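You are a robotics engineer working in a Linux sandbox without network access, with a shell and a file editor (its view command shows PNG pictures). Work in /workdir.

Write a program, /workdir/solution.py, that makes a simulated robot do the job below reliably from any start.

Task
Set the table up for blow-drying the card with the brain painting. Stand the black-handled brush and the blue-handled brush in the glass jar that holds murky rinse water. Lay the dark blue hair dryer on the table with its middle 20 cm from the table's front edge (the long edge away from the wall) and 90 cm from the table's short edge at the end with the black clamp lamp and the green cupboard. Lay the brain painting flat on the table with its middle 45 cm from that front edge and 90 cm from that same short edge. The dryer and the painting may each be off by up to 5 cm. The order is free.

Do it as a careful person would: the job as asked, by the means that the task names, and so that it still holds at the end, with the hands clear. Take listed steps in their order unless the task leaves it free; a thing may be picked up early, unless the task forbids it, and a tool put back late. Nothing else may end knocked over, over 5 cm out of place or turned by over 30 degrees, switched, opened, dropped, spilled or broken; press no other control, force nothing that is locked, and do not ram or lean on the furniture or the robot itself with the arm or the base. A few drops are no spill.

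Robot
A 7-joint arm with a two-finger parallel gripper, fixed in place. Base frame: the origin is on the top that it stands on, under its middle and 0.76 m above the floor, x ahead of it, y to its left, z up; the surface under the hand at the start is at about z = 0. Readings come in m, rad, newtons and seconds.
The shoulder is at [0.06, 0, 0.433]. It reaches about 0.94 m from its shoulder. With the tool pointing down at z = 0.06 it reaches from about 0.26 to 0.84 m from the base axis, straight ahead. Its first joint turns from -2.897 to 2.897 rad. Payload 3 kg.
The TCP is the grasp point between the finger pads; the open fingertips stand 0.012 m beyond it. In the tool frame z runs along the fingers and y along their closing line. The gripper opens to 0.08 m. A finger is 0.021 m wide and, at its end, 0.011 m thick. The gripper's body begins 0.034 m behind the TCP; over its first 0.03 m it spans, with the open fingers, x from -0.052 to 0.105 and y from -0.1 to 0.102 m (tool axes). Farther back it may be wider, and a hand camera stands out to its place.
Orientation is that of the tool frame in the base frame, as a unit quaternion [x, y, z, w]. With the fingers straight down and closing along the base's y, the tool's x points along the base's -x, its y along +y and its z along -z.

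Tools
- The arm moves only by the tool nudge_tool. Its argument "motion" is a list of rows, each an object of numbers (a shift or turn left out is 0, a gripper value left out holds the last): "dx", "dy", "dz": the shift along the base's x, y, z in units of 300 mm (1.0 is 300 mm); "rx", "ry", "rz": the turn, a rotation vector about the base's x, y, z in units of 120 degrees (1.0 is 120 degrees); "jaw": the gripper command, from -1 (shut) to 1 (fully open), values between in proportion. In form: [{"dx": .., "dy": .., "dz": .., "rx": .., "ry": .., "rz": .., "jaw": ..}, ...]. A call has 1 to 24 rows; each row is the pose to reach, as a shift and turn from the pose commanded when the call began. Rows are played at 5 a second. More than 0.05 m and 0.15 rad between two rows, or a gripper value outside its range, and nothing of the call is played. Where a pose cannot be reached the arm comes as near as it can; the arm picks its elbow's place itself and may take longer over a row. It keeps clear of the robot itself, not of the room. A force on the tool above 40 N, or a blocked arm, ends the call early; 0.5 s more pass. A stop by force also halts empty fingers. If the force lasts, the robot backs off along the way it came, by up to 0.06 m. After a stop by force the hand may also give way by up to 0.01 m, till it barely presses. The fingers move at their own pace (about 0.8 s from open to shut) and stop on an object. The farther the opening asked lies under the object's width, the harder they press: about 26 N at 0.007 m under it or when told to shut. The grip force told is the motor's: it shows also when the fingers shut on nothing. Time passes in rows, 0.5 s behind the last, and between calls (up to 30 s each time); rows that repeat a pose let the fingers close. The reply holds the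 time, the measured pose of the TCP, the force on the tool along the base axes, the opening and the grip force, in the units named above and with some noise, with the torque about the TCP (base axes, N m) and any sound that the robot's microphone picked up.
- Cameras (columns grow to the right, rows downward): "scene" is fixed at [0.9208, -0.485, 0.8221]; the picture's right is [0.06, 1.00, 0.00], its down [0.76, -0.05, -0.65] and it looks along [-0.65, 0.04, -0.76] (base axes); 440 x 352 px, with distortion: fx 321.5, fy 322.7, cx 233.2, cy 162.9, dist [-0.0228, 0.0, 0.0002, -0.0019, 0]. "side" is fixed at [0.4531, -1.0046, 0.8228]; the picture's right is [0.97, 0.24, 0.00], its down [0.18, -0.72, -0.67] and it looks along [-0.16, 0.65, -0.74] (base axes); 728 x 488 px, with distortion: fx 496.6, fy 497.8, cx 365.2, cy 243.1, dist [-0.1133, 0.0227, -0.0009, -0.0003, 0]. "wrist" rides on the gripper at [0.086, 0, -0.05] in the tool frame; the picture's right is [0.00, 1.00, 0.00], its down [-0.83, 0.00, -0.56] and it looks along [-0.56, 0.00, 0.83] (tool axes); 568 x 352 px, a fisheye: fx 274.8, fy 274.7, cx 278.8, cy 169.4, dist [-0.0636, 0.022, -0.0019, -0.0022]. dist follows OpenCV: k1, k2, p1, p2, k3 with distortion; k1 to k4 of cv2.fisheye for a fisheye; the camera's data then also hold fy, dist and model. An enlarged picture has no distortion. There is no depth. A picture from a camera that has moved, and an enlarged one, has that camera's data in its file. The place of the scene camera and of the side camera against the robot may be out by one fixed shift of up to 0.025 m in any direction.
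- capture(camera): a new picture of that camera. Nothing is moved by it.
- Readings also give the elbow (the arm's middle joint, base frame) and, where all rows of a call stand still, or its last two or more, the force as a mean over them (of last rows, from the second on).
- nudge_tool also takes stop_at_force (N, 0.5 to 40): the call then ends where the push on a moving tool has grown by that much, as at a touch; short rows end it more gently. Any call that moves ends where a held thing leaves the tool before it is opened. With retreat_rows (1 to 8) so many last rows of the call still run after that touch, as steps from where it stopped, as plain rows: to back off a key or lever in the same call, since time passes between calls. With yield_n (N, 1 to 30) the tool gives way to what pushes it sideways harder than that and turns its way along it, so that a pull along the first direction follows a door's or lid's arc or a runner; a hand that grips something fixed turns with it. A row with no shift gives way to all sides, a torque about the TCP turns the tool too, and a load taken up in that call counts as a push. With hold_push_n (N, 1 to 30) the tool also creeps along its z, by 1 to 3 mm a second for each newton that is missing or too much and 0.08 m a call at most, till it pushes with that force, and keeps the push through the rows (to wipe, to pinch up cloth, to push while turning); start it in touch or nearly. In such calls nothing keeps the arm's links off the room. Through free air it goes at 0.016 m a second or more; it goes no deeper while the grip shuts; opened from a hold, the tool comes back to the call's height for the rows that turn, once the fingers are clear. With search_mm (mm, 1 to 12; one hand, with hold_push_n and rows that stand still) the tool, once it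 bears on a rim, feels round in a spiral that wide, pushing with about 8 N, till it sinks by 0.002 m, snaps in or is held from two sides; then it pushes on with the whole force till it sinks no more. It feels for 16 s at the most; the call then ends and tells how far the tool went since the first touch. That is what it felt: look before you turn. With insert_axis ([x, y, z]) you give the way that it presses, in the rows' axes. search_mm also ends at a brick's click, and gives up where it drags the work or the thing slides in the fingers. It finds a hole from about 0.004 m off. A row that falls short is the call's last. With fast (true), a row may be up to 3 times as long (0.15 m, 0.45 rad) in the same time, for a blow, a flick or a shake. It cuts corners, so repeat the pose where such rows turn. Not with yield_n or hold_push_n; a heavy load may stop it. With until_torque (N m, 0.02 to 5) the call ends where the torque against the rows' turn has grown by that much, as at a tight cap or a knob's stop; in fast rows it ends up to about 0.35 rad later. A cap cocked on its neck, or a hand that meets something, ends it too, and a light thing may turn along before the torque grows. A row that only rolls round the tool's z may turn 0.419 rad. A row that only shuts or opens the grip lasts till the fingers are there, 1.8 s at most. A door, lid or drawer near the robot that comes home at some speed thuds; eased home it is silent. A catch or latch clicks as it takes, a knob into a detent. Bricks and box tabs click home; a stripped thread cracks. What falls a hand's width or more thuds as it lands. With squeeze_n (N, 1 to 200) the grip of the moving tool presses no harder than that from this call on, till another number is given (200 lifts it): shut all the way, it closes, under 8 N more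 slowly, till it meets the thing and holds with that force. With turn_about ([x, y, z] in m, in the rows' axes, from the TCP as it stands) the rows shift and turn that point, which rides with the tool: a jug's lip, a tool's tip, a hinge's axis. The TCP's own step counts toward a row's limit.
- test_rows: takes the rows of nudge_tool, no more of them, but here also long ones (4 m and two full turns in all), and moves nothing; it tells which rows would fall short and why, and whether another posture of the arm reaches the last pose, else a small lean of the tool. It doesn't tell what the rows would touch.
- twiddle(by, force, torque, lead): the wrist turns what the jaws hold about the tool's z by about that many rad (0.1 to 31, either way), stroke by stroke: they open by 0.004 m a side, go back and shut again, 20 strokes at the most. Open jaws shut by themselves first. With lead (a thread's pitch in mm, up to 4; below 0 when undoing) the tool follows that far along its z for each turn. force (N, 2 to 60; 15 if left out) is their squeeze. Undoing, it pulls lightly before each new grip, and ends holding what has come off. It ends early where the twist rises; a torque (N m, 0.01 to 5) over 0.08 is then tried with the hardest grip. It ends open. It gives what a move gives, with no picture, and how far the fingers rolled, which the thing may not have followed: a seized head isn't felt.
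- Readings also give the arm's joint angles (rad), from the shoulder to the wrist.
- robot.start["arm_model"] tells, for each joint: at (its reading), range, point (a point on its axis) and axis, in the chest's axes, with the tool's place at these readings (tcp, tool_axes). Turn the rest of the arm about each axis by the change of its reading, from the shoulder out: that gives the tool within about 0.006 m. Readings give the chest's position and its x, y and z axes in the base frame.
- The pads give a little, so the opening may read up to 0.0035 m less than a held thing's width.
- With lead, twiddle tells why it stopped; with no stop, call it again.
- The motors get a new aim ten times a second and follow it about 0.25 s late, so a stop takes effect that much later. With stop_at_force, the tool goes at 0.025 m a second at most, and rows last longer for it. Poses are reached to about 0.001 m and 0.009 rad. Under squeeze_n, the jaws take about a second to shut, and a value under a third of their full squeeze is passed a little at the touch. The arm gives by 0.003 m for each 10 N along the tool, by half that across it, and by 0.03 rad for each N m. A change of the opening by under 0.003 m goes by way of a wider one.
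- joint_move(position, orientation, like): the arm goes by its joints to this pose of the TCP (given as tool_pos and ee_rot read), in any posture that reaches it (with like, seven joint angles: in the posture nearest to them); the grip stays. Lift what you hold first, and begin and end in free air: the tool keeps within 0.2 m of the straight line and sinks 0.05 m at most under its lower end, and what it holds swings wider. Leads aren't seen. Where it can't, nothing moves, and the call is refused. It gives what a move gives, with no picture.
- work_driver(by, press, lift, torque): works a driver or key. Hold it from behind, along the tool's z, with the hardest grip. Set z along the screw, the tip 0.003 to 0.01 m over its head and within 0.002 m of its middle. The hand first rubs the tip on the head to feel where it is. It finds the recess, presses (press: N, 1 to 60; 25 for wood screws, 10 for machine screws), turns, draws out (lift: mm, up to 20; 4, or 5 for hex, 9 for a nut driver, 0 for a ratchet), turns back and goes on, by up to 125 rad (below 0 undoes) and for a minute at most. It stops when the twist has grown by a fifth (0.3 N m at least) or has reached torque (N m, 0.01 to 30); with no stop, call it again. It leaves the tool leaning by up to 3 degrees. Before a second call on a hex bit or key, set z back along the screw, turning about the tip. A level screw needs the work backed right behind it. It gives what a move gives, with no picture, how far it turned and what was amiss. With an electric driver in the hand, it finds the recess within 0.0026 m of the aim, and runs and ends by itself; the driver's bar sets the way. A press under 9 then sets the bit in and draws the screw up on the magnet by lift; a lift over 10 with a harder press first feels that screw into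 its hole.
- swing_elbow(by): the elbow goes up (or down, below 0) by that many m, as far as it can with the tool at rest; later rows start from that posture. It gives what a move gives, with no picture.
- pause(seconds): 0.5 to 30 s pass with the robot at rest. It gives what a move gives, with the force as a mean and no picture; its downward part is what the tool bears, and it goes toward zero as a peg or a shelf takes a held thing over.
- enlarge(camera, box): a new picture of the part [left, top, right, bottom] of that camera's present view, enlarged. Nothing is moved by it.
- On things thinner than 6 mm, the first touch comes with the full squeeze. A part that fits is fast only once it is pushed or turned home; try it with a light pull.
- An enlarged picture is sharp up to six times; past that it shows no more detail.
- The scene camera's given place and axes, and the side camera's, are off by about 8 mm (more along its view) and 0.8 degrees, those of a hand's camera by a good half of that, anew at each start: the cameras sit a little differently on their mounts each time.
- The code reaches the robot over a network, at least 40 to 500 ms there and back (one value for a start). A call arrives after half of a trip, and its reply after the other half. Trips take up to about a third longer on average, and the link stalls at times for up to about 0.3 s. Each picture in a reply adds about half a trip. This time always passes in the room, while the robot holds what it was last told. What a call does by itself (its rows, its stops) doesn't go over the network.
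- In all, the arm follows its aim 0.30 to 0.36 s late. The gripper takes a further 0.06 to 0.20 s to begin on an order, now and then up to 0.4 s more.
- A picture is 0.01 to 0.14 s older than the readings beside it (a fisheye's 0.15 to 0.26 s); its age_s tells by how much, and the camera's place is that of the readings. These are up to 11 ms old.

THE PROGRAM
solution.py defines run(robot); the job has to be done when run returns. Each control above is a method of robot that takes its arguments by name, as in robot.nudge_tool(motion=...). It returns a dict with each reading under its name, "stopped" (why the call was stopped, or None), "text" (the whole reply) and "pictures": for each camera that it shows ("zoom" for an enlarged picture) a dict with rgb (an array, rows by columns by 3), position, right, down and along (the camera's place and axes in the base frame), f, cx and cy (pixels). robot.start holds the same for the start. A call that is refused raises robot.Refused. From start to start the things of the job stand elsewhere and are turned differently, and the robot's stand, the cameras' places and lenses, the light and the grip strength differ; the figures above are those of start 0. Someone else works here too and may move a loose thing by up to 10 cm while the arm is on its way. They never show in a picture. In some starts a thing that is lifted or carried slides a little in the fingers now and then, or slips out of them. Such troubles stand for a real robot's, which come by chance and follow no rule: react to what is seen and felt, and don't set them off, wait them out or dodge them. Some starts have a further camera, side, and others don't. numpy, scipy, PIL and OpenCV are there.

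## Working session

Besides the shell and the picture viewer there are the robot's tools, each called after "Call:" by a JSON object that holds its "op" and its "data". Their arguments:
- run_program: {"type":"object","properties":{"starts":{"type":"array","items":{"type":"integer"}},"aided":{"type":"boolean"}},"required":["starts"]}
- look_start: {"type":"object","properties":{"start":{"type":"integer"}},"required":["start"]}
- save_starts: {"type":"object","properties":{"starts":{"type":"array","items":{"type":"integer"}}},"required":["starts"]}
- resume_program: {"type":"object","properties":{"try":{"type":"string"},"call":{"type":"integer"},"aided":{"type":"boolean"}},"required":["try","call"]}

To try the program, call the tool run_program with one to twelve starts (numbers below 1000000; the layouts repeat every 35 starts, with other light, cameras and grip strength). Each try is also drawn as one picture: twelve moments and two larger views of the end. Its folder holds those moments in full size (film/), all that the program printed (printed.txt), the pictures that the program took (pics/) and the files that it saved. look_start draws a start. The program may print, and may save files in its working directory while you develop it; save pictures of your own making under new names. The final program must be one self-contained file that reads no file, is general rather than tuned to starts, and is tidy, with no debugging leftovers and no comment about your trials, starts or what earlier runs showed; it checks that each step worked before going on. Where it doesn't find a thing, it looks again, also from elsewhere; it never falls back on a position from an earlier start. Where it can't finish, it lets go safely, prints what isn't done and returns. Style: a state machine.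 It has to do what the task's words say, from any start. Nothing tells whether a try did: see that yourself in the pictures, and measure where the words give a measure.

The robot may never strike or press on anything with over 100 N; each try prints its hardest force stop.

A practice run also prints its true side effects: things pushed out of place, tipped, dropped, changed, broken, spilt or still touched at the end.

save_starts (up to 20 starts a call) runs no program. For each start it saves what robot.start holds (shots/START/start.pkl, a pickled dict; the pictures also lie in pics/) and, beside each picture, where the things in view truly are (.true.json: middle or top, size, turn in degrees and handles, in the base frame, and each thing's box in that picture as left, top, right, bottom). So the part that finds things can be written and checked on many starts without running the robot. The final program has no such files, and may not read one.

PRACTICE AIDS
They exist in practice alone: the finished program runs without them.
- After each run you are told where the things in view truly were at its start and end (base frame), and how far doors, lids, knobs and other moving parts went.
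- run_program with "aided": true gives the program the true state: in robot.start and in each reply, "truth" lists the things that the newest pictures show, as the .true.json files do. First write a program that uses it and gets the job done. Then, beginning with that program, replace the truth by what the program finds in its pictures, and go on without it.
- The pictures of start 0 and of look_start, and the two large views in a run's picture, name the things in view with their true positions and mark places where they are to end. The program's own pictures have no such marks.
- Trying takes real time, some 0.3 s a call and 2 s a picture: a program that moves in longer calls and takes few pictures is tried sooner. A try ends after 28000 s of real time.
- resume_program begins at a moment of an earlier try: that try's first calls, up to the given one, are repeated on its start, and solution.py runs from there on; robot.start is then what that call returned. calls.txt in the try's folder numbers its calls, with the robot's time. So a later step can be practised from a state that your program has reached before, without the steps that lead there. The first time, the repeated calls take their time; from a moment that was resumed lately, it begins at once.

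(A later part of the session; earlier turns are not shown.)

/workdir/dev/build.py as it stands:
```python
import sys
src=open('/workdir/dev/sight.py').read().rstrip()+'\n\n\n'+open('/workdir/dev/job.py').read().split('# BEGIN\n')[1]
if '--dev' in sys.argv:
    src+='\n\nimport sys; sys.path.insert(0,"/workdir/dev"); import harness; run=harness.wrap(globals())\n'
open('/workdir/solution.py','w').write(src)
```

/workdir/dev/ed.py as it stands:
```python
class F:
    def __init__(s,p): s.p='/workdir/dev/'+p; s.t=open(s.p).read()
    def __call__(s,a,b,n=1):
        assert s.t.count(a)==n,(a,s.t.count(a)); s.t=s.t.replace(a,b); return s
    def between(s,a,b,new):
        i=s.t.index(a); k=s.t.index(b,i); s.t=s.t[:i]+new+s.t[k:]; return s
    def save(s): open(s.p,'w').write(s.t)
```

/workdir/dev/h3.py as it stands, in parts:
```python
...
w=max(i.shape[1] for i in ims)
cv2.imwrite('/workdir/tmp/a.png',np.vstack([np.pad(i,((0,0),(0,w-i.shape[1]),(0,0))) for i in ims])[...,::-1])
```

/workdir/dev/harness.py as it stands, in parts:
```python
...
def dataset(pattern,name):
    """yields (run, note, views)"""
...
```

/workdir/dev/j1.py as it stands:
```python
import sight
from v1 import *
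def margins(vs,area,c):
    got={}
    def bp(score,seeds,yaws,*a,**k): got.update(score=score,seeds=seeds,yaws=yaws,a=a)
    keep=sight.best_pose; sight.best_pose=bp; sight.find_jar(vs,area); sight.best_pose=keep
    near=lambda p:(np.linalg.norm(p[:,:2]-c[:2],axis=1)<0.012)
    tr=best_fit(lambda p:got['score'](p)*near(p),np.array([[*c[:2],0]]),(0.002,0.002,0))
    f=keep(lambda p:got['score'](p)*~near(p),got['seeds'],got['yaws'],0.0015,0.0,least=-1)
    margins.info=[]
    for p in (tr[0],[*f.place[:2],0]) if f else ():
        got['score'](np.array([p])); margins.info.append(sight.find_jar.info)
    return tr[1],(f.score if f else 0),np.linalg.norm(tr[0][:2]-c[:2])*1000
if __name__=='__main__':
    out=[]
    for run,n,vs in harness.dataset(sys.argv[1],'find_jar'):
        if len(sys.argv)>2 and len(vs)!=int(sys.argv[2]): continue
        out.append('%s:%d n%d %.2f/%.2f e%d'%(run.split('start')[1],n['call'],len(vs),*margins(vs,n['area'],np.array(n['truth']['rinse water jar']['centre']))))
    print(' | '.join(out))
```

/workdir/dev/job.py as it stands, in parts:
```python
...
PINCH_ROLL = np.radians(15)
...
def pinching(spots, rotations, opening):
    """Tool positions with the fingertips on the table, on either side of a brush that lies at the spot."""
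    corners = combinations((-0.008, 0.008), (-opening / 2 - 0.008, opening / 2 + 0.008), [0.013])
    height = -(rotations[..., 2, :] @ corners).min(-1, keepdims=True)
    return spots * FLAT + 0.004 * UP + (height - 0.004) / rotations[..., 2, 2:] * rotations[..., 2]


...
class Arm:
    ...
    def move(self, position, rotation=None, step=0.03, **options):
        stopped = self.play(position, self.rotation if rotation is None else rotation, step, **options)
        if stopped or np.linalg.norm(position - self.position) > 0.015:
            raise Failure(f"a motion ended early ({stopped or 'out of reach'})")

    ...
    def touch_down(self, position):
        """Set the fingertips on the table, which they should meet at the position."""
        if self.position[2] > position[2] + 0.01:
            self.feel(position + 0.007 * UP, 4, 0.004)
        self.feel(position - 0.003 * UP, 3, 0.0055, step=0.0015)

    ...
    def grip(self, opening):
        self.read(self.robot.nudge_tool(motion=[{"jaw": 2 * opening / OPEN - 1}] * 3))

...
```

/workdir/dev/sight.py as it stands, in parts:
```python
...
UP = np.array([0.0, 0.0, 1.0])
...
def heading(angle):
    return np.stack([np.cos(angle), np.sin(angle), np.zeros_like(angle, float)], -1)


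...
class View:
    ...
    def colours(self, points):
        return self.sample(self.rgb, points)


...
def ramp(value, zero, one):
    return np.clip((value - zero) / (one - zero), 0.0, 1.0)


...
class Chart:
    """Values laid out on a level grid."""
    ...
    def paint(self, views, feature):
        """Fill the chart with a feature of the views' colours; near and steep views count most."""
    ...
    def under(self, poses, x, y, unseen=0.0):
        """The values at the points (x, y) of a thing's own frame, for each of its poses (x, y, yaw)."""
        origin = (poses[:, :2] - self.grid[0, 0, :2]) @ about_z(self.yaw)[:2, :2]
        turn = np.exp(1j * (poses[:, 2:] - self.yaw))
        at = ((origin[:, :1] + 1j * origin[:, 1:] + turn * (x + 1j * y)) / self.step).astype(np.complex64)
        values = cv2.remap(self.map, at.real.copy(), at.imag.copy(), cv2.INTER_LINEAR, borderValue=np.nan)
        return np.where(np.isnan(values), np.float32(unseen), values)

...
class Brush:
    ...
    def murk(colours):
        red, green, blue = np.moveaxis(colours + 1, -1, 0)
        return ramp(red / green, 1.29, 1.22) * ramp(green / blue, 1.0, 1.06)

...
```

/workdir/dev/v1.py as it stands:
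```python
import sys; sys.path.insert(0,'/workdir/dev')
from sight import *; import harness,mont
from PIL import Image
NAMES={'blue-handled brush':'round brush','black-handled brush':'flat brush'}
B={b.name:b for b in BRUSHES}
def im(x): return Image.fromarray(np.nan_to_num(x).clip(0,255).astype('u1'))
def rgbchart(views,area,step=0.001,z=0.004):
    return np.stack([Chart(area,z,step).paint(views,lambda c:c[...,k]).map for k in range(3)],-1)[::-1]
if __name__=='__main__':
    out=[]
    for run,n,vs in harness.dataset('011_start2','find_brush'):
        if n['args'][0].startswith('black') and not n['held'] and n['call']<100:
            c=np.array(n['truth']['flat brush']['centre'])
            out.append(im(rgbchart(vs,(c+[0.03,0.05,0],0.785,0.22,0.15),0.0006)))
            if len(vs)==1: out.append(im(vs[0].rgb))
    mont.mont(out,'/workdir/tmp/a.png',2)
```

```bash
cd /workdir/dev; python3 - <<'E'
from ed import F
F('job.py')('''            arm.touch_down(pinching(seen.place + along * heading(seen.yaw), arm.rotation, opening))
        pinched = abs(roll) < PINCH_ROLL
        if pinched:
            arm.grip(0.003)
        arm.move(arm.position + (0.004 if pinched else 0.001) * UP)
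''','''            arm.touch_down(pinching(seen.place + along * heading(seen.yaw), arm.rotation, opening))
            arm.move(arm.position + 0.001 * UP)
        if abs(roll) < PINCH_ROLL:
            arm.grip(0.003)
            arm.move(arm.position + 0.003 * UP)
''').save()
E
cat lg.sh; grep -v "find_card\|find_jar\|find_dryer\|CHOOSE" ../runs/031_start57/log.txt | awk -F'[][ ]+' '$2>85 && $2<235 || $2>330 && $2<440' | cut -c1-160
```

```text
#!/bin/bash
# lg.sh run from to : compact log
awk -v a=${2:-0} -v b=${3:-9999} '{n=substr($0,2,3)+0; if(n>=a&&n<=b) print}' /workdir/runs/$1/log.txt | grep -v "CHOOSE\|grip 1.00\|grip -0.35\|find_edge" | sed -e 's/ [0-9.]*s$//' -e 's/the force on the tool //' -e 's/-handled brush//' -e 's/  */ /g' -e 's/find_//' -e 's/score //' | cut -c1-170
[ 86   145] PRINT STAND_BRUSH: forced
[ 86   145] RECOVER  
[ 94   164]    grip -0.35 -> 0.0258
[ 97   171]    grip 1.00 -> 0.0799
[ 97   171] SURVEY  
[140   232]    find_standing black 3 score 0.01 NONE  1.0s
[140   232]    find_brush blue- 5 score 0.94  err [0 2 0] 3.4s
[140   232]    find_brush black 5 score 0.43  err [-5 -5  1] 3.4s
[140   232] GRASP_BRUSH black-handled brush [0.    0.175 0.    0.045]
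[143   245]    find_brush black 1 score 0.64  err [8 8 2] 1.1s
[148   252]    find_brush black 2 score 0.54  err [8 8 2] 1.3s
[148   252] GRASP_BRUSH black-handled brush [1.    0.175 0.    0.045]
[152   260]    find_brush black 1 score 0.38 NONE  0.8s
[156   265]    find_brush black 2 score 0.48  err [6 6 1] 1.4s
[159   273]    grip -0.35 -> 0.0259
[161   281]    stop: row 8: the force on the tool changed by as much as  [0.3804, -0.4484, 0.0137] [-1.6, 0.9, 0.3]
[162   283]    grip -1.00 -> 0.0051
[163   286] STAND_BRUSH black-handled brush 
[165   289]    stop: ing left the tool; the commanded pose is now the me [0.3414, -0.4473, 0.1566] [0.7, -0.3, -0.2]
[165   289] PRINT STAND_BRUSH: a motion ended early (the held thing left the tool; the commanded pose is now the measured one)
[165   289] RECOVER  
[166   291]    grip -0.35 -> 0.0264
[169   297]    grip 1.00 -> 0.0800
[169   297] SURVEY  
[213   358]    find_standing black 3 score 0.01 NONE  0.8s
[213   358]    find_brush blue- 5 score 0.94  err [0 0 0] 2.6s
[213   358]    find_brush black 5 score 0.49  err [-3 -7  0] 2.8s
[213   358] GRASP_BRUSH black-handled brush [0.    0.175 0.    0.036]
[217   371]    find_brush black 1 score 0.43  err [5 9 0] 0.8s
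[223   379]    find_brush black 2 score 0.45  err [-2 -6 -1] 1.3s
[228   391]    grip -0.35 -> 0.0259
[230   399]    stop: row 8: the force on the tool changed by as much as  [0.3487, -0.4642, 0.0138] [0.2, 0.0, 1.0]
[231   401]    grip -1.00 -> 0.0039
[232   404] STAND_BRUSH black-handled brush 
[331   580]    stop: row 8: the force on the tool changed by as much as  [0.335, -0.6442, 0.0137] [0.5, 0.4, 1.1]
[332   582]    grip -1.00 -> 0.0049
[333   585] STAND_BRUSH blue-handled brush 
[337   593] PRINT STAND_BRUSH: forced
[337   593] RECOVER  
[345   612]    grip -0.35 -> 0.0259
[348   619]    grip 1.00 -> 0.0799
[348   619] SURVEY  
[393   685]    find_standing blue- 3 score -0.00 NONE  1.2s
[393   685]    find_standing black 3 score 0.94  err [-2  1  3] 1.1s
[393   685]    find_brush blue- 5 score 0.89  err [ 2 -2  0] 3.3s
[393   685] GRASP_BRUSH blue-handled brush [1.    0.175 0.    0.056]
[398   699]    find_brush blue- 1 score 0.99  err [4 0 0] 0.4s
[400   704]    grip -0.35 -> 0.0262
[402   711]    stop: row 4: the force on the tool changed by as much as  [0.3231, -0.6448, 0.0213] [0.5, 0.3, 0.4]
[403   713]    stop: row 3: the force on the tool changed by as much as  [0.3233, -0.6453, 0.0212] [0.1, 1.3, 1.4]
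[403   713] PRINT GRASP_BRUSH: the hand met something on its way
[403   713] RECOVER  
[404   714]    grip -0.35 -> 0.0262
[407   722]    grip 1.00 -> 0.0802
[407   722] SURVEY  
```

```bash
cd /workdir/dev; cat > b1.py <<'E'
# crops of the views used by find_brush at given calls, with truth axis
import sight,job
from j1 import *
ims=[]
for arg in sys.argv[1:]:
  pat,calls=arg.split(':'); calls=[int(c) for c in calls.split(',')]
  for run,n,vs in harness.dataset(pat,'find_brush'):
    if n['call'] not in calls: continue
    b=B[n['args'][0]]; t=n['truth'][NAMES[b.name]]; c=np.array(t['centre']); y=np.radians(t['yaw'])
    ch=[Chart((c,y,0.14,0.035),0.004,0.0004).paint(vs,lambda col:col[...,k]).map for k in range(3)]
    im=np.nan_to_num(np.stack(ch,-1)).clip(0,255).astype('u1')[::-1].copy()
    cv2.putText(im,'%s %d %s'%(run[4:],n['call'],b.name[:5]),(2,12),0,0.45,(255,255,0)); ims.append(im)
if len(ims)%2: ims.append(0*ims[0])
cv2.imwrite('/workdir/tmp/a.png',np.vstack([np.hstack(ims[i:i+2]) for i in range(0,len(ims),2)])[...,::-1])
E
python3 b1.py 031_start57:66,67,68,69,70,71,72,140,143,152,213,217,223,398
```

```text
(no output)
```

View /workdir/tmp/a.png

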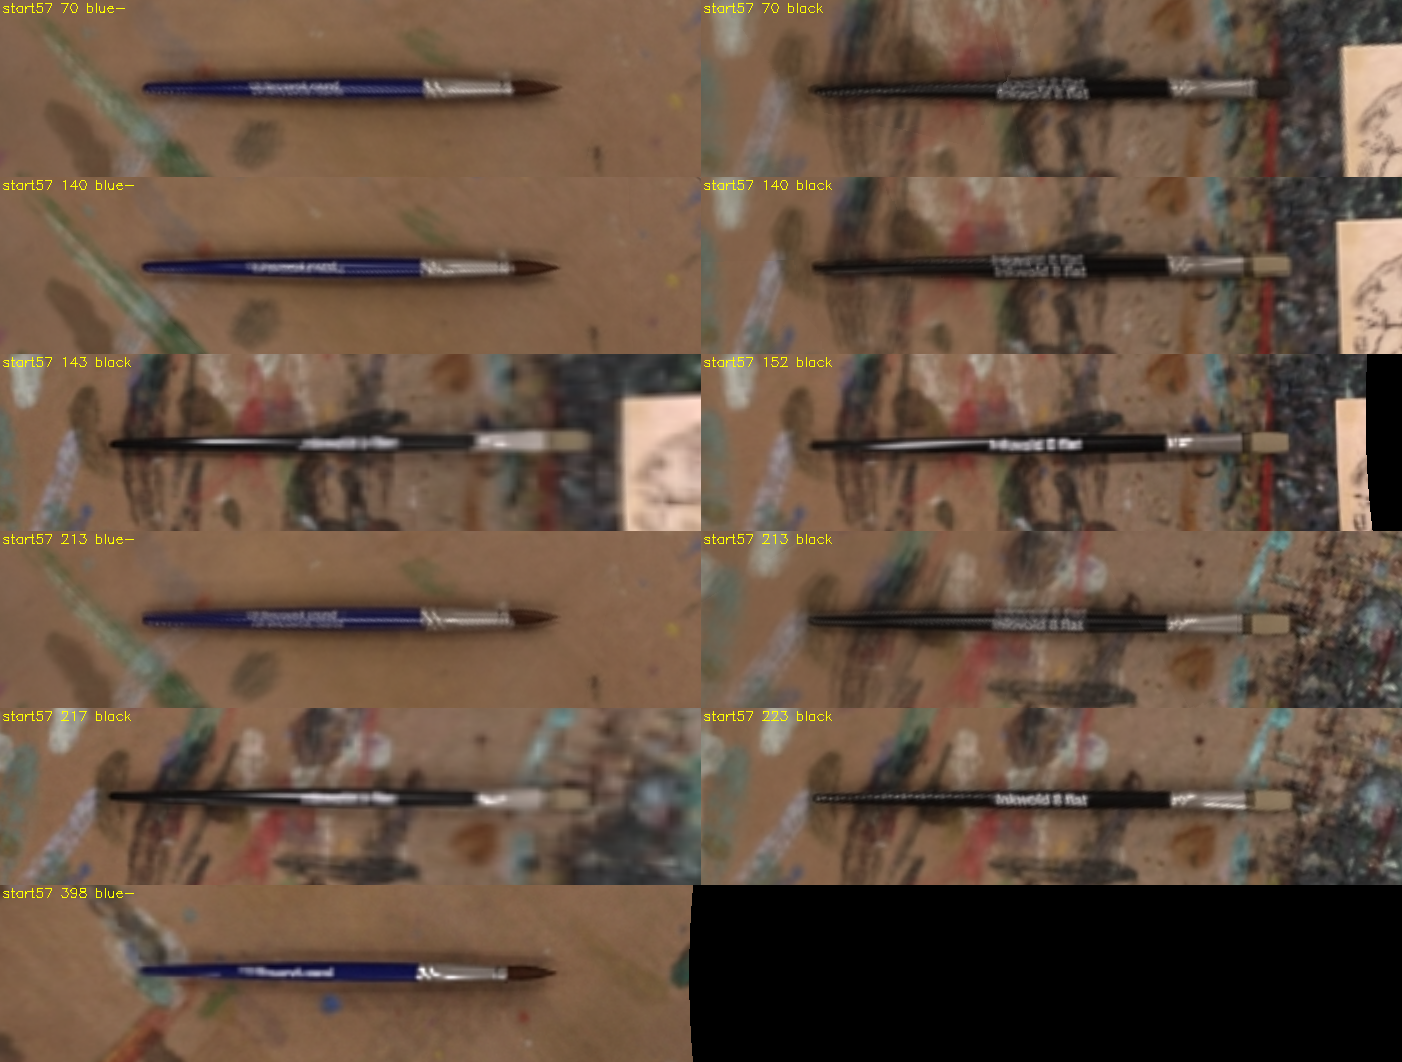

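```bash
cd /workdir/dev; cat > e3.py <<'E'
# margins of find_brush: true score and best false score
import sight,job
from j1 import *
bf=sight.best_fit; out={}
for pat in sys.argv[1:]:
  for run,n,vs in harness.dataset(pat,'find_brush'):
    b=B[n['args'][0]]; t=n['truth'].get(NAMES[b.name])
    if not t or t['centre'][2]>0.02 or (len(vs)<3 and 'start57' not in run): continue
    c=np.array(t['centre'])[:2]; got=[]
    def g(f,trials,steps):
        near=lambda p:np.linalg.norm(p[:,:2]+(b.tip+b.butt)/2*heading(p[:,2])[:,:2]-c,axis=1)<0.03
        sc=np.concatenate([f(trials[i:i+8000]) for i in range(0,len(trials),8000)]); m=near(trials)
        for mask,sign in((m,1),(~m,0)):
            tr=trials[mask][np.argsort(-sc[mask])[:50]]
            got.append(bf(lambda p:f(p)*(near(p)==sign),tr,steps)[1] if len(tr) else 0)
        return trials[0],0
    sight.best_fit=g; sight.find_brush(vs,n['area'],b); sight.best_fit=bf
    out.setdefault(b.name[:5],[]).append((round(float(got[0]),2),round(float(got[1]),2),run[:3]+'s'+run[9:]+':%d'%n['call']))
for k,v in out.items():
    print(k,len(v),'true',[(a,c) for a,b,c in sorted(v)[:9]]); print('   false',[(b,c) for a,b,c in sorted(v,key=lambda r:-r[1])[:6]])
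E
cp sight.py ../tmp/sight_v6.py; python3 - <<'E'
from ed import F
s=F('sight.py')
s('''    def murk(colours):
        red, green, blue = np.moveaxis(colours + 1, -1, 0)
        return ramp(red / green, 1.29, 1.22) * ramp(green / blue, 1.0, 1.06)

''','')('''def find_brush(views, area, brush):
    """A dark handle of the brush's colour, a bright ferrule and dark bristles in one line; unlike the cord, it ends."""
''','''def murk(colours):
    red, green, blue = np.moveaxis(colours + 1, -1, 0)
    return ramp(red / green, 1.29, 1.22) * ramp(green / blue, 1.0, 1.06)


def hair(colours):
    """Bristles are dark, or have taken the colour of the rinse water."""
    return np.maximum(ramp(colours[..., 1], 85, 50), murk(colours) * ramp(colours[..., 2] / (colours[..., 1] + 1), 0.9, 0.82))


def find_brush(views, area, brush):
    """A dark handle of the brush's colour, a bright ferrule and bristles in one line; unlike the cord, it ends."""
''')('''    dark, blue, bright, dim = (Chart(area, 0.004, 0.00125).paint(views, feature) for feature in (
        lacquer, navy, metal, lambda colours: ramp(colours[..., 1], 85, 50)))
''','''    dark, blue, bright, hairy = (Chart(area, 0.004, 0.00125).paint(views, feature) for feature in (lacquer, navy, metal, hair))
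''')("bristles = dim.under(","bristles = hairy.under(").save()
E
mkdir -p ../tmp/old; cp ../tmp/sight_v6.py ../tmp/old/sight.py; cp *.py ../tmp/old/ 2>/dev/null; cp ../tmp/sight_v6.py ../tmp/old/sight.py; sed -i "s#/workdir/dev#/workdir/tmp/old#" ../tmp/old/*.py; (timeout 560 python3 e3.py '031*' '018*' '017*' > ../tmp/new.txt 2>&1 & cd ../tmp/old; timeout 560 python3 e3.py '031*' '018*' '017*' > ../old.txt 2>&1; wait); echo OLD; cat ../tmp/old.txt; echo NEW; cat ../tmp/new.txt
```

```text
OLD
blue- 30 true [(0.48, '031s81:143'), (0.69, '018s34:72'), (0.72, '017s17:135'), (0.77, '031s81:71'), (0.82, '031s57:449'), (0.83, '018s60:71'), (0.83, '017s24:72'), (0.86, '018s29:71'), (0.87, '017s46:71')]
   false [(0.21, '031s57:393'), (0.21, '017s19:63'), (0.19, '031s57:324'), (0.19, '018s27:70'), (0.19, '018s34:72'), (0.19, '017s16:62')]
black 37 true [(0.38, '031s57:152'), (0.43, '031s57:140'), (0.43, '031s57:217'), (0.45, '031s57:223'), (0.48, '031s57:156'), (0.49, '031s57:213'), (0.52, '018s60:71'), (0.54, '031s57:148'), (0.55, '018s29:71')]
   false [(0.39, '031s81:143'), (0.36, '031s81:71'), (0.36, '018s28:71'), (0.36, '017s46:71'), (0.31, '031s57:70'), (0.3, '017s18:71')]
NEW
blue- 30 true [(0.66, '031s81:143'), (0.69, '018s34:72'), (0.72, '017s17:135'), (0.77, '031s81:71'), (0.82, '031s57:449'), (0.83, '018s60:71'), (0.83, '017s24:72'), (0.86, '018s29:71'), (0.87, '017s46:71')]
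   false [(0.25, '017s21:62'), (0.21, '031s57:393'), (0.21, '017s19:63'), (0.19, '031s57:324'), (0.19, '018s27:70'), (0.19, '018s34:72')]
black 37 true [(0.52, '018s60:71'), (0.55, '018s29:71'), (0.59, '017s24:72'), (0.59, '018s27:70'), (0.59, '031s57:152'), (0.62, '017s17:72'), (0.68, '017s16:62'), (0.69, '017s26:116'), (0.69, '018s32:71')]
   false [(0.39, '031s81:143'), (0.36, '031s81:71'), (0.36, '018s28:71'), (0.36, '017s46:71'), (0.31, '031s57:70'), (0.3, '017s18:71')]
```

```bash
cd /workdir/dev; cat > b2.py <<'E'
# crop of the best false candidate
import sight,job
from j1 import *
ims=[]; bf=sight.best_fit
for arg in sys.argv[1:]:
  pat,calls=arg.split(':'); calls=[int(c) for c in calls.split(',')]
  for run,n,vs in harness.dataset(pat,'find_brush'):
    b=B[n['args'][0]]
    if n['call'] not in calls or b.blue: continue
    t=n['truth'][NAMES[b.name]]; c=np.array(t['centre'])[:2]
    near=lambda p:np.linalg.norm(p[:,:2]+(b.tip+b.butt)/2*heading(p[:,2])[:,:2]-c,axis=1)<0.03
    got=[]
    def g(f,trials,steps):
        got.append(bf(lambda p:f(p)*~near(p),trials,steps)); return got[-1]
    sight.best_fit=g; sight.find_brush(vs,n['area'],b); (x,y,yaw),sc=got[0]
    ch=[Chart((np.array([x,y,0])-0.03*heading(yaw),yaw,0.17,0.05),0.004,0.0005).paint(vs,lambda col:col[...,k]).map for k in range(3)]
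    im=np.nan_to_num(np.stack(ch,-1)).clip(0,255).astype('u1')[::-1].copy()
    cv2.putText(im,'%s %d %.2f'%(run[4:],n['call'],sc),(2,12),0,0.45,(255,255,0)); ims.append(im)
if len(ims)%2: ims.append(0*ims[0])
cv2.imwrite('/workdir/tmp/a.png',np.vstack([np.hstack(ims[i:i+2]) for i in range(0,len(ims),2)])[...,::-1])
E
python3 b2.py 031_start81:143,71 018_start28:71 017_start46:71 031_start57:70 017_start18:71
```

```text
(no output)
```

View /workdir/tmp/a.png

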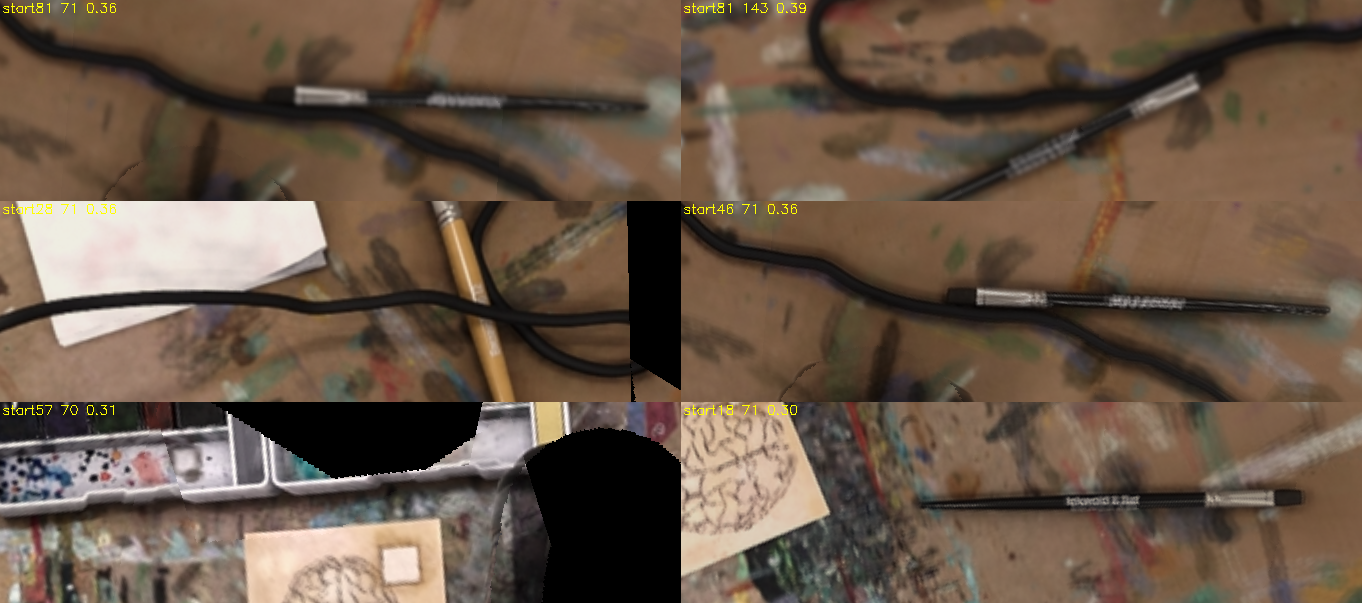

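```bash
cd /workdir/dev; python3 build.py --dev; cp sight.py ../tmp/sight_v7.py; cp job.py ../tmp/job_v7.py
```

```text
(no output)
```

Call:
{"op": "run_program", "data": {"starts": [72,73,90,100,92,93,101,95], "aided": true}}

```text
start 72: the program ran to its end; ended at 494 s after 299 calls; force stops 0; side effects: none; picture: runs/032_start72/film.png
truly, at the start (base frame, m): flat brush middle [0.41, 0.226, 0.004], turned 45.0 degrees; rinse water jar middle [0.285, -0.196, 0.053], turned 21.0 degrees; round brush middle [0.709, 0.219, 0.004], turned -135.0 degrees; hair dryer middle [0.281, 0.302, 0.046], turned 48.0 degrees; work table front strip top [0.513, 0.124, 0.0], turned 45.0 degrees; brain painting middle [0.179, 0.412, 0.001]; paint-stained table middle top [0.226, 0.297, 0.0], turned 45.0 degrees; dryer heat switch middle [0.345, 0.324, 0.041], slid to 0.016 (shut 0.0, open 0.016); dryer speed switch middle [0.327, 0.334, 0.045], slid to -0.0 (shut 0.0, open 0.016)
truly, at the end (base frame, m): flat brush middle [0.275, -0.181, 0.087], turned -25.0 degrees; rinse water jar middle [0.285, -0.196, 0.053], turned 21.0 degrees; round brush middle [0.268, -0.187, 0.082], turned -31.0 degrees; hair dryer middle [0.532, 0.251, 0.046], turned 111.0 degrees; work table front strip top [0.513, 0.124, 0.0], turned 45.0 degrees; brain painting middle [0.352, 0.421, 0.001]; paint-stained table middle top [0.226, 0.297, 0.0], turned 45.0 degrees
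truly, parts that move: dryer heat switch slides from 0 (shut) to 16 (open) mm: 16 at the start, 16 to 16 on the way, 16 at the end; dryer speed switch slides from 0 (shut) to 16 (open) mm: -0 at the start, -0 to -0 on the way, -0 at the end; dryer filter lid turns from 0 (shut) to 110 (open) degrees: -0 at the start, -0 to -0 on the way, -0 at the end; cool shot button slides from 0 (shut) to 4 (open) mm: -0 at the start, -0 to -0 on the way, -0 at the end; white lamp head turns from -25 (shut) to 40 (open) degrees: -0 at the start, -0 to -0 on the way, -0 at the end; black lamp head turns from -25 (shut) to 40 (open) degrees: -0 at the start, -0 to -0 on the way, -0 at the end
Done.

start 73: the program ran to its end; ended at 957 s after 523 calls; force stops 0; side effects: none; picture: runs/032_start73/film.png
truly, at the start (base frame, m): flat brush middle [0.343, -0.337, 0.004], turned 119.0 degrees; rinse water jar middle [0.027, -0.511, 0.053], turned -161.0 degrees; round brush middle [0.248, -0.673, 0.004], turned 106.0 degrees; hair dryer middle [0.553, -0.605, 0.046], turned -130.0 degrees; work table front strip top [0.265, -0.654, 0.0], turned -45.0 degrees; brain painting middle [0.553, -0.32, 0.001]; paint-stained table middle top [0.439, -0.368, 0.0], turned -45.0 degrees
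truly, at the end (base frame, m): flat brush middle [0.042, -0.504, 0.086], turned -152.0 degrees; rinse water jar middle [0.027, -0.511, 0.053], turned -161.0 degrees; round brush middle [0.008, -0.52, 0.084], turned 53.0 degrees; hair dryer middle [0.376, -0.676, 0.046], turned -5.0 degrees; work table front strip top [0.265, -0.654, 0.0], turned -45.0 degrees; brain painting middle [0.568, -0.494, 0.001]; paint-stained table middle top [0.439, -0.368, 0.0], turned -45.0 degrees
truly, parts that move: dryer heat switch slides from 0 (shut) to 16 (open) mm: 16 at the start, 16 to 16 on the way, 16 at the end; dryer speed switch slides from 0 (shut) to 16 (open) mm: -0 at the start, -0 to -0 on the way, -0 at the end; dryer filter lid turns from 0 (shut) to 110 (open) degrees: -0 at the start, -0 to -0 on the way, -0 at the end; cool shot button slides from 0 (shut) to 4 (open) mm: -0 at the start, -0 to -0 on the way, -0 at the end; black lamp head turns from -25 (shut) to 40 (open) degrees: -0 at the start, -0 to -0 on the way, -0 at the end; white lamp head turns from -25 (shut) to 40 (open) degrees: -0 at the start, -0 to -0 on the way, -0 at the end
GRASP_BRUSH: the fingers have not closed on the black-handled brush
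STAND_BRUSH: a motion ended early (the held thing left the tool; the commanded pose is now the measured one)
Done.

start 90: the program ran to its end; ended at 404 s after 256 calls; force stops 0; side effects: none; picture: runs/032_start90/film.png
truly, at the start (base frame, m): flat brush middle [0.423, -0.42, 0.004], turned -84.0 degrees; rinse water jar middle [0.098, -0.428, 0.053], turned -110.0 degrees; round brush middle [0.326, -0.712, 0.004], turned -122.0 degrees; hair dryer middle [0.569, -0.768, 0.046], turned 43.0 degrees; work table front strip top [0.265, -0.654, 0.0], turned -45.0 degrees; brain painting middle [0.553, -0.32, 0.001]; paint-stained table middle top [0.439, -0.368, 0.0], turned -45.0 degrees; black lamp head middle [0.442, -0.039, 0.422], turned to -0.0 degrees (shut -25.0, open 40.0); blank card middle [0.392, -0.074, 0.0]; indigo paint pan middle [0.516, -0.128, 0.008], turned -43.0 degrees; violet paint pan middle [0.534, -0.144, 0.008], turned -43.0 degrees; cobalt blue paint pan middle [0.54, -0.102, 0.008], turned -43.0 degrees; sap green paint pan middle [0.552, -0.161, 0.008], turned -43.0 degrees; magenta paint pan middle [0.558, -0.118, 0.008], turned -43.0 degrees; speckled paint box middle [0.561, -0.165, 0.009], turned -43.0 degrees
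truly, at the end (base frame, m): flat brush middle [0.094, -0.41, 0.088], turned -48.0 degrees; rinse water jar middle [0.098, -0.428, 0.053], turned -110.0 degrees; round brush middle [0.084, -0.411, 0.085], turned -55.0 degrees; hair dryer middle [0.394, -0.682, 0.046], turned 37.0 degrees; work table front strip top [0.265, -0.654, 0.0], turned -45.0 degrees; brain painting middle [0.566, -0.495, 0.001]; paint-stained table middle top [0.439, -0.368, 0.0], turned -45.0 degrees; dryer filter lid middle [0.442, -0.558, 0.047], turned to -0.0 degrees (shut 0.0, open 110.0)
truly, parts that move: black lamp head turns from -25 (shut) to 40 (open) degrees: -0 at the start, -0 to -0 on the way, -0 at the end; dryer filter lid turns from 0 (shut) to 110 (open) degrees: -0 at the start, -0 to -0 on the way, -0 at the end; dryer speed switch slides from 0 (shut) to 16 (open) mm: -0 at the start, -0 to -0 on the way, -0 at the end; dryer heat switch slides from 0 (shut) to 16 (open) mm: 16 at the start, 16 to 16 on the way, 16 at the end; cool shot button slides from 0 (shut) to 4 (open) mm: -0 at the start, -0 to -0 on the way, -0 at the end; white lamp head turns from -25 (shut) to 40 (open) degrees: -0 at the start, -0 to -0 on the way, -0 at the end
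Done.

start 100: the program ran to its end; ended at 616 s after 384 calls; force stops 0; side effects: none; picture: runs/032_start100/film.png
truly, at the start (base frame, m): flat brush middle [0.349, -0.446, 0.004], turned -96.0 degrees; rinse water jar middle [0.154, -0.592, 0.053], turned -98.0 degrees; round brush middle [0.323, -0.776, 0.004], turned -161.0 degrees; hair dryer middle [0.572, -0.546, 0.046], turned 47.0 degrees; work table front strip top [0.265, -0.654, 0.0], turned -45.0 degrees; brain painting middle [0.553, -0.32, 0.001]; paint-stained table middle top [0.439, -0.368, 0.0], turned -45.0 degrees
truly, at the end (base frame, m): flat brush middle [0.178, -0.59, 0.094], turned -148.0 degrees; rinse water jar middle [0.154, -0.592, 0.053], turned -98.0 degrees; round brush middle [0.17, -0.583, 0.082], turned -153.0 degrees; hair dryer middle [0.384, -0.672, 0.046], turned -98.0 degrees; work table front strip top [0.265, -0.654, 0.0], turned -45.0 degrees; brain painting middle [0.567, -0.498, 0.001]; paint-stained table middle top [0.439, -0.368, 0.0], turned -45.0 degrees; dryer heat switch middle [0.344, -0.725, 0.041], slid to 0.016 (shut 0.0, open 0.016); dryer speed switch middle [0.364, -0.724, 0.045], slid to -0.0 (shut 0.0, open 0.016); cool shot button middle [0.393, -0.705, 0.031], slid to -0.0 (shut 0.0, open 0.004); dryer filter lid middle [0.439, -0.793, 0.047], turned to -0.0 degrees (shut 0.0, open 110.0)
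truly, parts that move: dryer filter lid turns from 0 (shut) to 110 (open) degrees: -0 at the start, -0 to -0 on the way, -0 at the end; cool shot button slides from 0 (shut) to 4 (open) mm: -0 at the start, -0 to -0 on the way, -0 at the end; dryer speed switch slides from 0 (shut) to 16 (open) mm: -0 at the start, -0 to -0 on the way, -0 at the end; dryer heat switch slides from 0 (shut) to 16 (open) mm: 16 at the start, 16 to 16 on the way, 16 at the end; black lamp head turns from -25 (shut) to 40 (open) degrees: -0 at the start, -0 to -0 on the way, -0 at the end; white lamp head turns from -25 (shut) to 40 (open) degrees: -0 at the start, -0 to -0 on the way, -0 at the end
GRASP_BRUSH: the fingers have not closed on the black-handled brush
Done.

start 92: the program ran to its end; ended at 467 s after 310 calls; force stops 0; side effects: none; picture: runs/032_start92/film.png
truly, at the start (base frame, m): flat brush middle [0.41, -0.416, 0.004], turned 44.0 degrees; rinse water jar middle [0.194, -0.54, 0.053], turned -108.0 degrees; round brush middle [0.337, -0.723, 0.004], turned -179.0 degrees; hair dryer middle [0.623, -0.504, 0.046], turned 34.0 degrees; work table front strip top [0.265, -0.654, 0.0], turned -45.0 degrees; brain painting middle [0.553, -0.32, 0.001]; paint-stained table middle top [0.439, -0.368, 0.0], turned -45.0 degrees
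truly, at the end (base frame, m): flat brush middle [0.209, -0.534, 0.086], turned -153.0 degrees; rinse water jar middle [0.194, -0.54, 0.053], turned -108.0 degrees; round brush middle [0.2, -0.529, 0.077], turned -158.0 degrees; hair dryer middle [0.394, -0.677, 0.046], turned 23.0 degrees; work table front strip top [0.265, -0.654, 0.0], turned -45.0 degrees; brain painting middle [0.562, -0.493, 0.001]; paint-stained table middle top [0.439, -0.368, 0.0], turned -45.0 degrees; cool shot button middle [0.417, -0.652, 0.031], slid to -0.0 (shut 0.0, open 0.004); dryer filter lid middle [0.469, -0.567, 0.047], turned to -0.0 degrees (shut 0.0, open 110.0); dryer speed switch middle [0.449, -0.667, 0.045], slid to -0.0 (shut 0.0, open 0.016); dryer heat switch middle [0.46, -0.683, 0.041], slid to 0.016 (shut 0.0, open 0.016)
truly, parts that move: black lamp head turns from -25 (shut) to 40 (open) degrees: -0 at the start, -0 to -0 on the way, -0 at the end; cool shot button slides from 0 (shut) to 4 (open) mm: -0 at the start, -0 to -0 on the way, -0 at the end; dryer filter lid turns from 0 (shut) to 110 (open) degrees: -0 at the start, -0 to -0 on the way, -0 at the end; dryer speed switch slides from 0 (shut) to 16 (open) mm: -0 at the start, -0 to -0 on the way, -0 at the end; dryer heat switch slides from 0 (shut) to 16 (open) mm: 16 at the start, 16 to 16 on the way, 16 at the end
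Done.

start 93: the program ran to its end; ended at 652 s after 326 calls; force stops 0; side effects: none; picture: runs/032_start93/film.png
truly, at the start (base frame, m): flat brush middle [0.368, -0.551, 0.004], turned -45.0 degrees; rinse water jar middle [0.091, -0.547, 0.053], turned 175.0 degrees; round brush middle [0.222, -0.583, 0.004], turned 56.0 degrees; hair dryer middle [0.641, -0.521, 0.046], turned -135.0 degrees; work table front strip top [0.265, -0.654, 0.0], turned -45.0 degrees; brain painting middle [0.553, -0.32, 0.001]; paint-stained table middle top [0.439, -0.368, 0.0], turned -45.0 degrees; black lamp head middle [0.442, -0.039, 0.422], turned to -0.0 degrees (shut -25.0, open 40.0)
truly, at the end (base frame, m): flat brush middle [0.103, -0.537, 0.086], turned -147.0 degrees; rinse water jar middle [0.091, -0.547, 0.053], turned 175.0 degrees; round brush middle [0.103, -0.548, 0.076], turned -143.0 degrees; hair dryer middle [0.388, -0.676, 0.046], turned -53.0 degrees; work table front strip top [0.265, -0.654, 0.0], turned -45.0 degrees; brain painting middle [0.567, -0.493, 0.001]; paint-stained table middle top [0.439, -0.368, 0.0], turned -45.0 degrees; dryer speed switch middle [0.41, -0.728, 0.045], slid to -0.0 (shut 0.0, open 0.016); cool shot button middle [0.417, -0.694, 0.031], slid to -0.0 (shut 0.0, open 0.004); dryer heat switch middle [0.397, -0.743, 0.041], slid to 0.016 (shut 0.0, open 0.016)
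truly, parts that move: black lamp head turns from -25 (shut) to 40 (open) degrees: -0 at the start, -0 to -0 on the way, -0 at the end; dryer filter lid turns from 0 (shut) to 110 (open) degrees: -0 at the start, -0 to -0 on the way, -0 at the end; dryer heat switch slides from 0 (shut) to 16 (open) mm: 16 at the start, 16 to 16 on the way, 16 at the end; dryer speed switch slides from 0 (shut) to 16 (open) mm: -0 at the start, -0 to -0 on the way, -0 at the end; white lamp head turns from -25 (shut) to 40 (open) degrees: -0 at the start, -0 to -0 on the way, -0 at the end; cool shot button slides from 0 (shut) to 4 (open) mm: -0 at the start, -0 to -0 on the way, -0 at the end
Done.

start 101: the program ran to its end; ended at 587 s after 317 calls; force stops 0; side effects: none; picture: runs/032_start101/film.png
truly, at the start (base frame, m): flat brush middle [0.282, -0.43, 0.004], turned -163.0 degrees; rinse water jar middle [0.073, -0.337, 0.053], turned -86.0 degrees; round brush middle [0.386, -0.725, 0.004], turned 31.0 degrees; hair dryer middle [0.606, -0.545, 0.046], turned -37.0 degrees; work table front strip top [0.265, -0.654, 0.0], turned -45.0 degrees; brain painting middle [0.553, -0.32, 0.001]; paint-stained table middle top [0.439, -0.368, 0.0], turned -45.0 degrees; black lamp head middle [0.442, -0.039, 0.422], turned to -0.0 degrees (shut -25.0, open 40.0); white lamp head middle [0.846, -0.311, 0.442], turned to -0.0 degrees (shut -25.0, open 40.0); bottle cap middle [0.781, -0.067, 0.099], turned -44.0 degrees; bottle cap middle [0.728, -0.014, 0.099], turned -30.0 degrees; bottle cap middle [0.675, 0.039, 0.099], turned -30.0 degrees; red oxide paint bottle middle [0.781, -0.067, 0.052], turned -44.0 degrees; turquoise paint pan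 middle [0.648, -0.202, 0.008], turned -43.0 degrees; grey paint pan middle [0.612, -0.168, 0.008], turned -43.0 degrees; lime green paint pan middle [0.666, -0.219, 0.008], turned -43.0 degrees
truly, at the end (base frame, m): flat brush middle [0.088, -0.331, 0.086], turned -156.0 degrees; rinse water jar middle [0.073, -0.337, 0.053], turned -86.0 degrees; round brush middle [0.079, -0.326, 0.077], turned -159.0 degrees; hair dryer middle [0.391, -0.68, 0.046], turned 21.0 degrees; work table front strip top [0.265, -0.654, 0.0], turned -45.0 degrees; brain painting middle [0.564, -0.497, 0.001]; paint-stained table middle top [0.439, -0.368, 0.0], turned -45.0 degrees
truly, parts that move: black lamp head turns from -25 (shut) to 40 (open) degrees: -0 at the start, -0 to -0 on the way, -0 at the end; white lamp head turns from -25 (shut) to 40 (open) degrees: -0 at the start, -0 to -0 on the way, -0 at the end; dryer speed switch slides from 0 (shut) to 16 (open) mm: -0 at the start, -0 to -0 on the way, -0 at the end; cool shot button slides from 0 (shut) to 4 (open) mm: -0 at the start, -0 to -0 on the way, -0 at the end; dryer heat switch slides from 0 (shut) to 16 (open) mm: 16 at the start, 16 to 16 on the way, 16 at the end; dryer filter lid turns from 0 (shut) to 110 (open) degrees: -0 at the start, -0 to -0 on the way, -0 at the end
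Done.

start 95: the program ran to its end; ended at 1026 s after 630 calls; force stops 0; side effects: none; picture: runs/032_start95/film.png
truly, at the start (base frame, m): flat brush middle [0.231, -0.364, 0.004], turned 55.0 degrees; rinse water jar middle [0.089, -0.576, 0.053], turned 43.0 degrees; round brush middle [0.386, -0.789, 0.004], turned -65.0 degrees; hair dryer middle [0.555, -0.525, 0.046], turned 131.0 degrees; work table front strip top [0.265, -0.654, 0.0], turned -45.0 degrees; brain painting middle [0.553, -0.32, 0.001]; paint-stained table middle top [0.439, -0.368, 0.0], turned -45.0 degrees; dryer filter lid middle [0.427, -0.486, 0.047], turned to -0.0 degrees (shut 0.0, open 110.0); black lamp head middle [0.442, -0.039, 0.422], turned to -0.0 degrees (shut -25.0, open 40.0)
truly, at the end (base frame, m): flat brush middle [0.076, -0.566, 0.087], turned -23.0 degrees; rinse water jar middle [0.089, -0.576, 0.053], turned 43.0 degrees; round brush middle [0.081, -0.592, 0.082], turned 61.0 degrees; hair dryer middle [0.396, -0.676, 0.046], turned 63.0 degrees; work table front strip top [0.265, -0.654, 0.0], turned -45.0 degrees; brain painting middle [0.568, -0.495, 0.001]; paint-stained table middle top [0.439, -0.368, 0.0], turned -45.0 degrees; dryer filter lid middle [0.383, -0.543, 0.047], turned to -0.0 degrees (shut 0.0, open 110.0)
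truly, parts that move: dryer filter lid turns from 0 (shut) to 110 (open) degrees: -0 at the start, -0 to -0 on the way, -0 at the end; black lamp head turns from -25 (shut) to 40 (open) degrees: -0 at the start, -0 to -0 on the way, -0 at the end; dryer speed switch slides from 0 (shut) to 16 (open) mm: -0 at the start, -0 to -0 on the way, -0 at the end; dryer heat switch slides from 0 (shut) to 16 (open) mm: 16 at the start, 16 to 16 on the way, 16 at the end; cool shot button slides from 0 (shut) to 4 (open) mm: -0 at the start, -0 to -0 on the way, -0 at the end; white lamp head turns from -25 (shut) to 40 (open) degrees: -0 at the start, -0 to -0 on the way, -0 at the end
GRASP_BRUSH: a motion ended early (stopped in row 9: the held thing left the tool; the commanded pose is now the measured one)
GRASP_BRUSH: a motion ended early (stopped in row 9: the held thing left the tool; the commanded pose is now the measured one)
GRASP_BRUSH: a motion ended early (stopped in row 9: the held thing left the tool; the commanded pose is now the measured one)
GRASP_DRYER: a motion ended early (stopped in row 7: the held thing left the tool; the commanded pose is now the measured one)
Done.
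```

```bash
cd /workdir/dev; python3 chk.py 032; python3 w2.py '032*' | cut -c1-70; bash lg.sh 032_start95 60 400 | grep -v "card\|jar\|dryer\|standing" | head -70
```

```text
start72 TSgbFgbdlScS 164:brushbla1=0.44/2
start73 TSg!Sgb!SgbFFgbdlScS 140:brushbla1=0.46/3 382:held swing -71
start90 TSgbgbdlScS 
start92 TSgbFgbdlScS 
start93 TSgbFgbdlScS 
start95 TSg!Sgbg!Sg!Sgbd!SdlSdlSdlScS 227:brushbla1=0.36N 293:brushbla1=0.45/2
start100 TSg!SFgbdlSgbcS 
start101 TSgbFgbdlScS 
032_start100 0.044@335 SLIDE_CARD 5; 0.044@336 SLIDE_CARD 5; 0.046@332
032_start101 0.042@268 SLIDE_CARD 5; 0.042@269 SLIDE_CARD 5; 0.043@265
032_start72 0.053@254 SLIDE_CARD 5; 0.053@255 SLIDE_CARD 5; 0.055@251 
032_start73 0.045@470 SLIDE_CARD 5; 0.046@474 SLIDE_CARD 5; 0.081@416 
032_start90 0.020@1 FIND_TABLE hand; 0.043@202 SLIDE_CARD 5; 0.044@206
032_start92 0.041@260 SLIDE_CARD 5; 0.041@261 SLIDE_CARD 5; 0.043@257 
032_start93 0.042@273 SLIDE_CARD 5; 0.043@277 SLIDE_CARD 5; 0.043@220 
032_start95 0.042@576 SLIDE_CARD 5; 0.043@579 SLIDE_CARD 5; 0.044@580 
[ 72 94] brush blue- 5 0.83 err [-2 3 0]
[ 72 94] brush black 5 0.65 err [0 1 0]
[ 72 94] GRASP_BRUSH blue [0. 0.175 0. 0.036]
[ 76 110] brush blue- 1 0.91 err [1 0 0]
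[ 80 122] stop: row 8: changed by as much as [0.3667, -0.7434, 0.0137] [0.1, -0.5, 1.1]
[ 81 124] grip -1.00 -> 0.0046
[ 82 126] stop: row 9: the held thing left the tool; the commanded [0.366, -0.7439, 0.1425] [0.6, 0.7, -0.2]
[ 82 126] PRINT GRASP_BRUSH: a motion ended early (stopped in row 9: the held thing left the tool; the commanded pose is now the measured one)
[ 82 126] RECOVER 
[ 86 134] SURVEY 
[133 197] brush blue- 5 0.94 err [-2 1 -1]
[133 197] brush black 5 0.77 err [ 0 -1 0]
[133 197] GRASP_BRUSH blue [0. 0.175 0. 0.036]
[137 209] brush blue- 1 0.87 err [ 1 -1 -1]
[141 222] stop: row 10: changed by as much as [0.3609, -0.7331, 0.0137] [0.6, 0.1, -0.8]
[142 224] grip -1.00 -> 0.0050
[143 227] STAND_BRUSH blue 
[148 234] held 0.78 swing 0 slide 2 true-believed [1. 0. 1.] open 0.0050
[168 268] GRASP_BRUSH black [0. 0.175 0. 0.045]
[171 273] brush black 1 0.79 err [1 3 0]
[175 286] stop: row 9: changed by as much as [0.2007, -0.4044, 0.0135] [0.3, -0.2, 1.5]
[176 288] grip -1.00 -> 0.0049
[177 291] stop: row 9: the held thing left the tool; the commanded [0.2013, -0.4056, 0.1441] [0.6, -0.3, -0.6]
[177 291] PRINT GRASP_BRUSH: a motion ended early (stopped in row 9: the held thing left the tool; the commanded pose is now the measured one)
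[177 291] RECOVER 
[181 298] SURVEY 
[224 356] brush black 5 0.67 err [0 0 0]
[224 356] GRASP_BRUSH black [1. 0.175 0. 0.056]
[227 366] brush black 1 0.36 NONE 
[232 371] brush black 2 0.50 err [0 0 0]
[238 388] stop: row 8: changed by as much as [0.1894, -0.4221, 0.014] [-0.5, -0.1, 1.0]
[239 390] grip -1.00 -> 0.0053
[240 392] stop: row 9: the held thing left the tool; the commanded [0.1881, -0.4221, 0.1405] [0.8, -0.8, -0.5]
[240 392] PRINT GRASP_BRUSH: a motion ended early (stopped in row 9: the held thing left the tool; the commanded pose is now the measured one)
[240 392] RECOVER 
[244 400] SURVEY 
[287 455] brush black 5 0.72 err [ 1 -1 0]
[287 455] GRASP_BRUSH black [1. 0.175 0. 0.056]
[293 470] brush black 1 0.45 err [-2 -2 0]
[297 483] stop: row 8: changed by as much as [0.1788, -0.434, 0.0135] [0.2, 0.6, 0.6]
[298 485] grip -1.00 -> 0.0053
[299 487] STAND_BRUSH black 
[305 496] held 0.80 swing 0 slide 6 true-believed [3. 0. 1.] open 0.0053
[328 534] GRASP_DRYER [ 5 33]
[335 553] grip -1.00 -> 0.0637
[336 556] stop: row 7: the held thing left the tool; the commanded [0.5175, -0.5941, 0.0943] [-0.1, 0.1, -0.3]
[336 556] PRINT GRASP_DRYER: a motion ended early (stopped in row 7: the held thing left the tool; the commanded pose is now the measured one)
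[336 556] RECOVER 
[340 564] SURVEY 
[392 637] GRASP_DRYER [31 39]
[398 657] grip -1.00 -> 0.0643
[399 659] LAY_DRYER 
```

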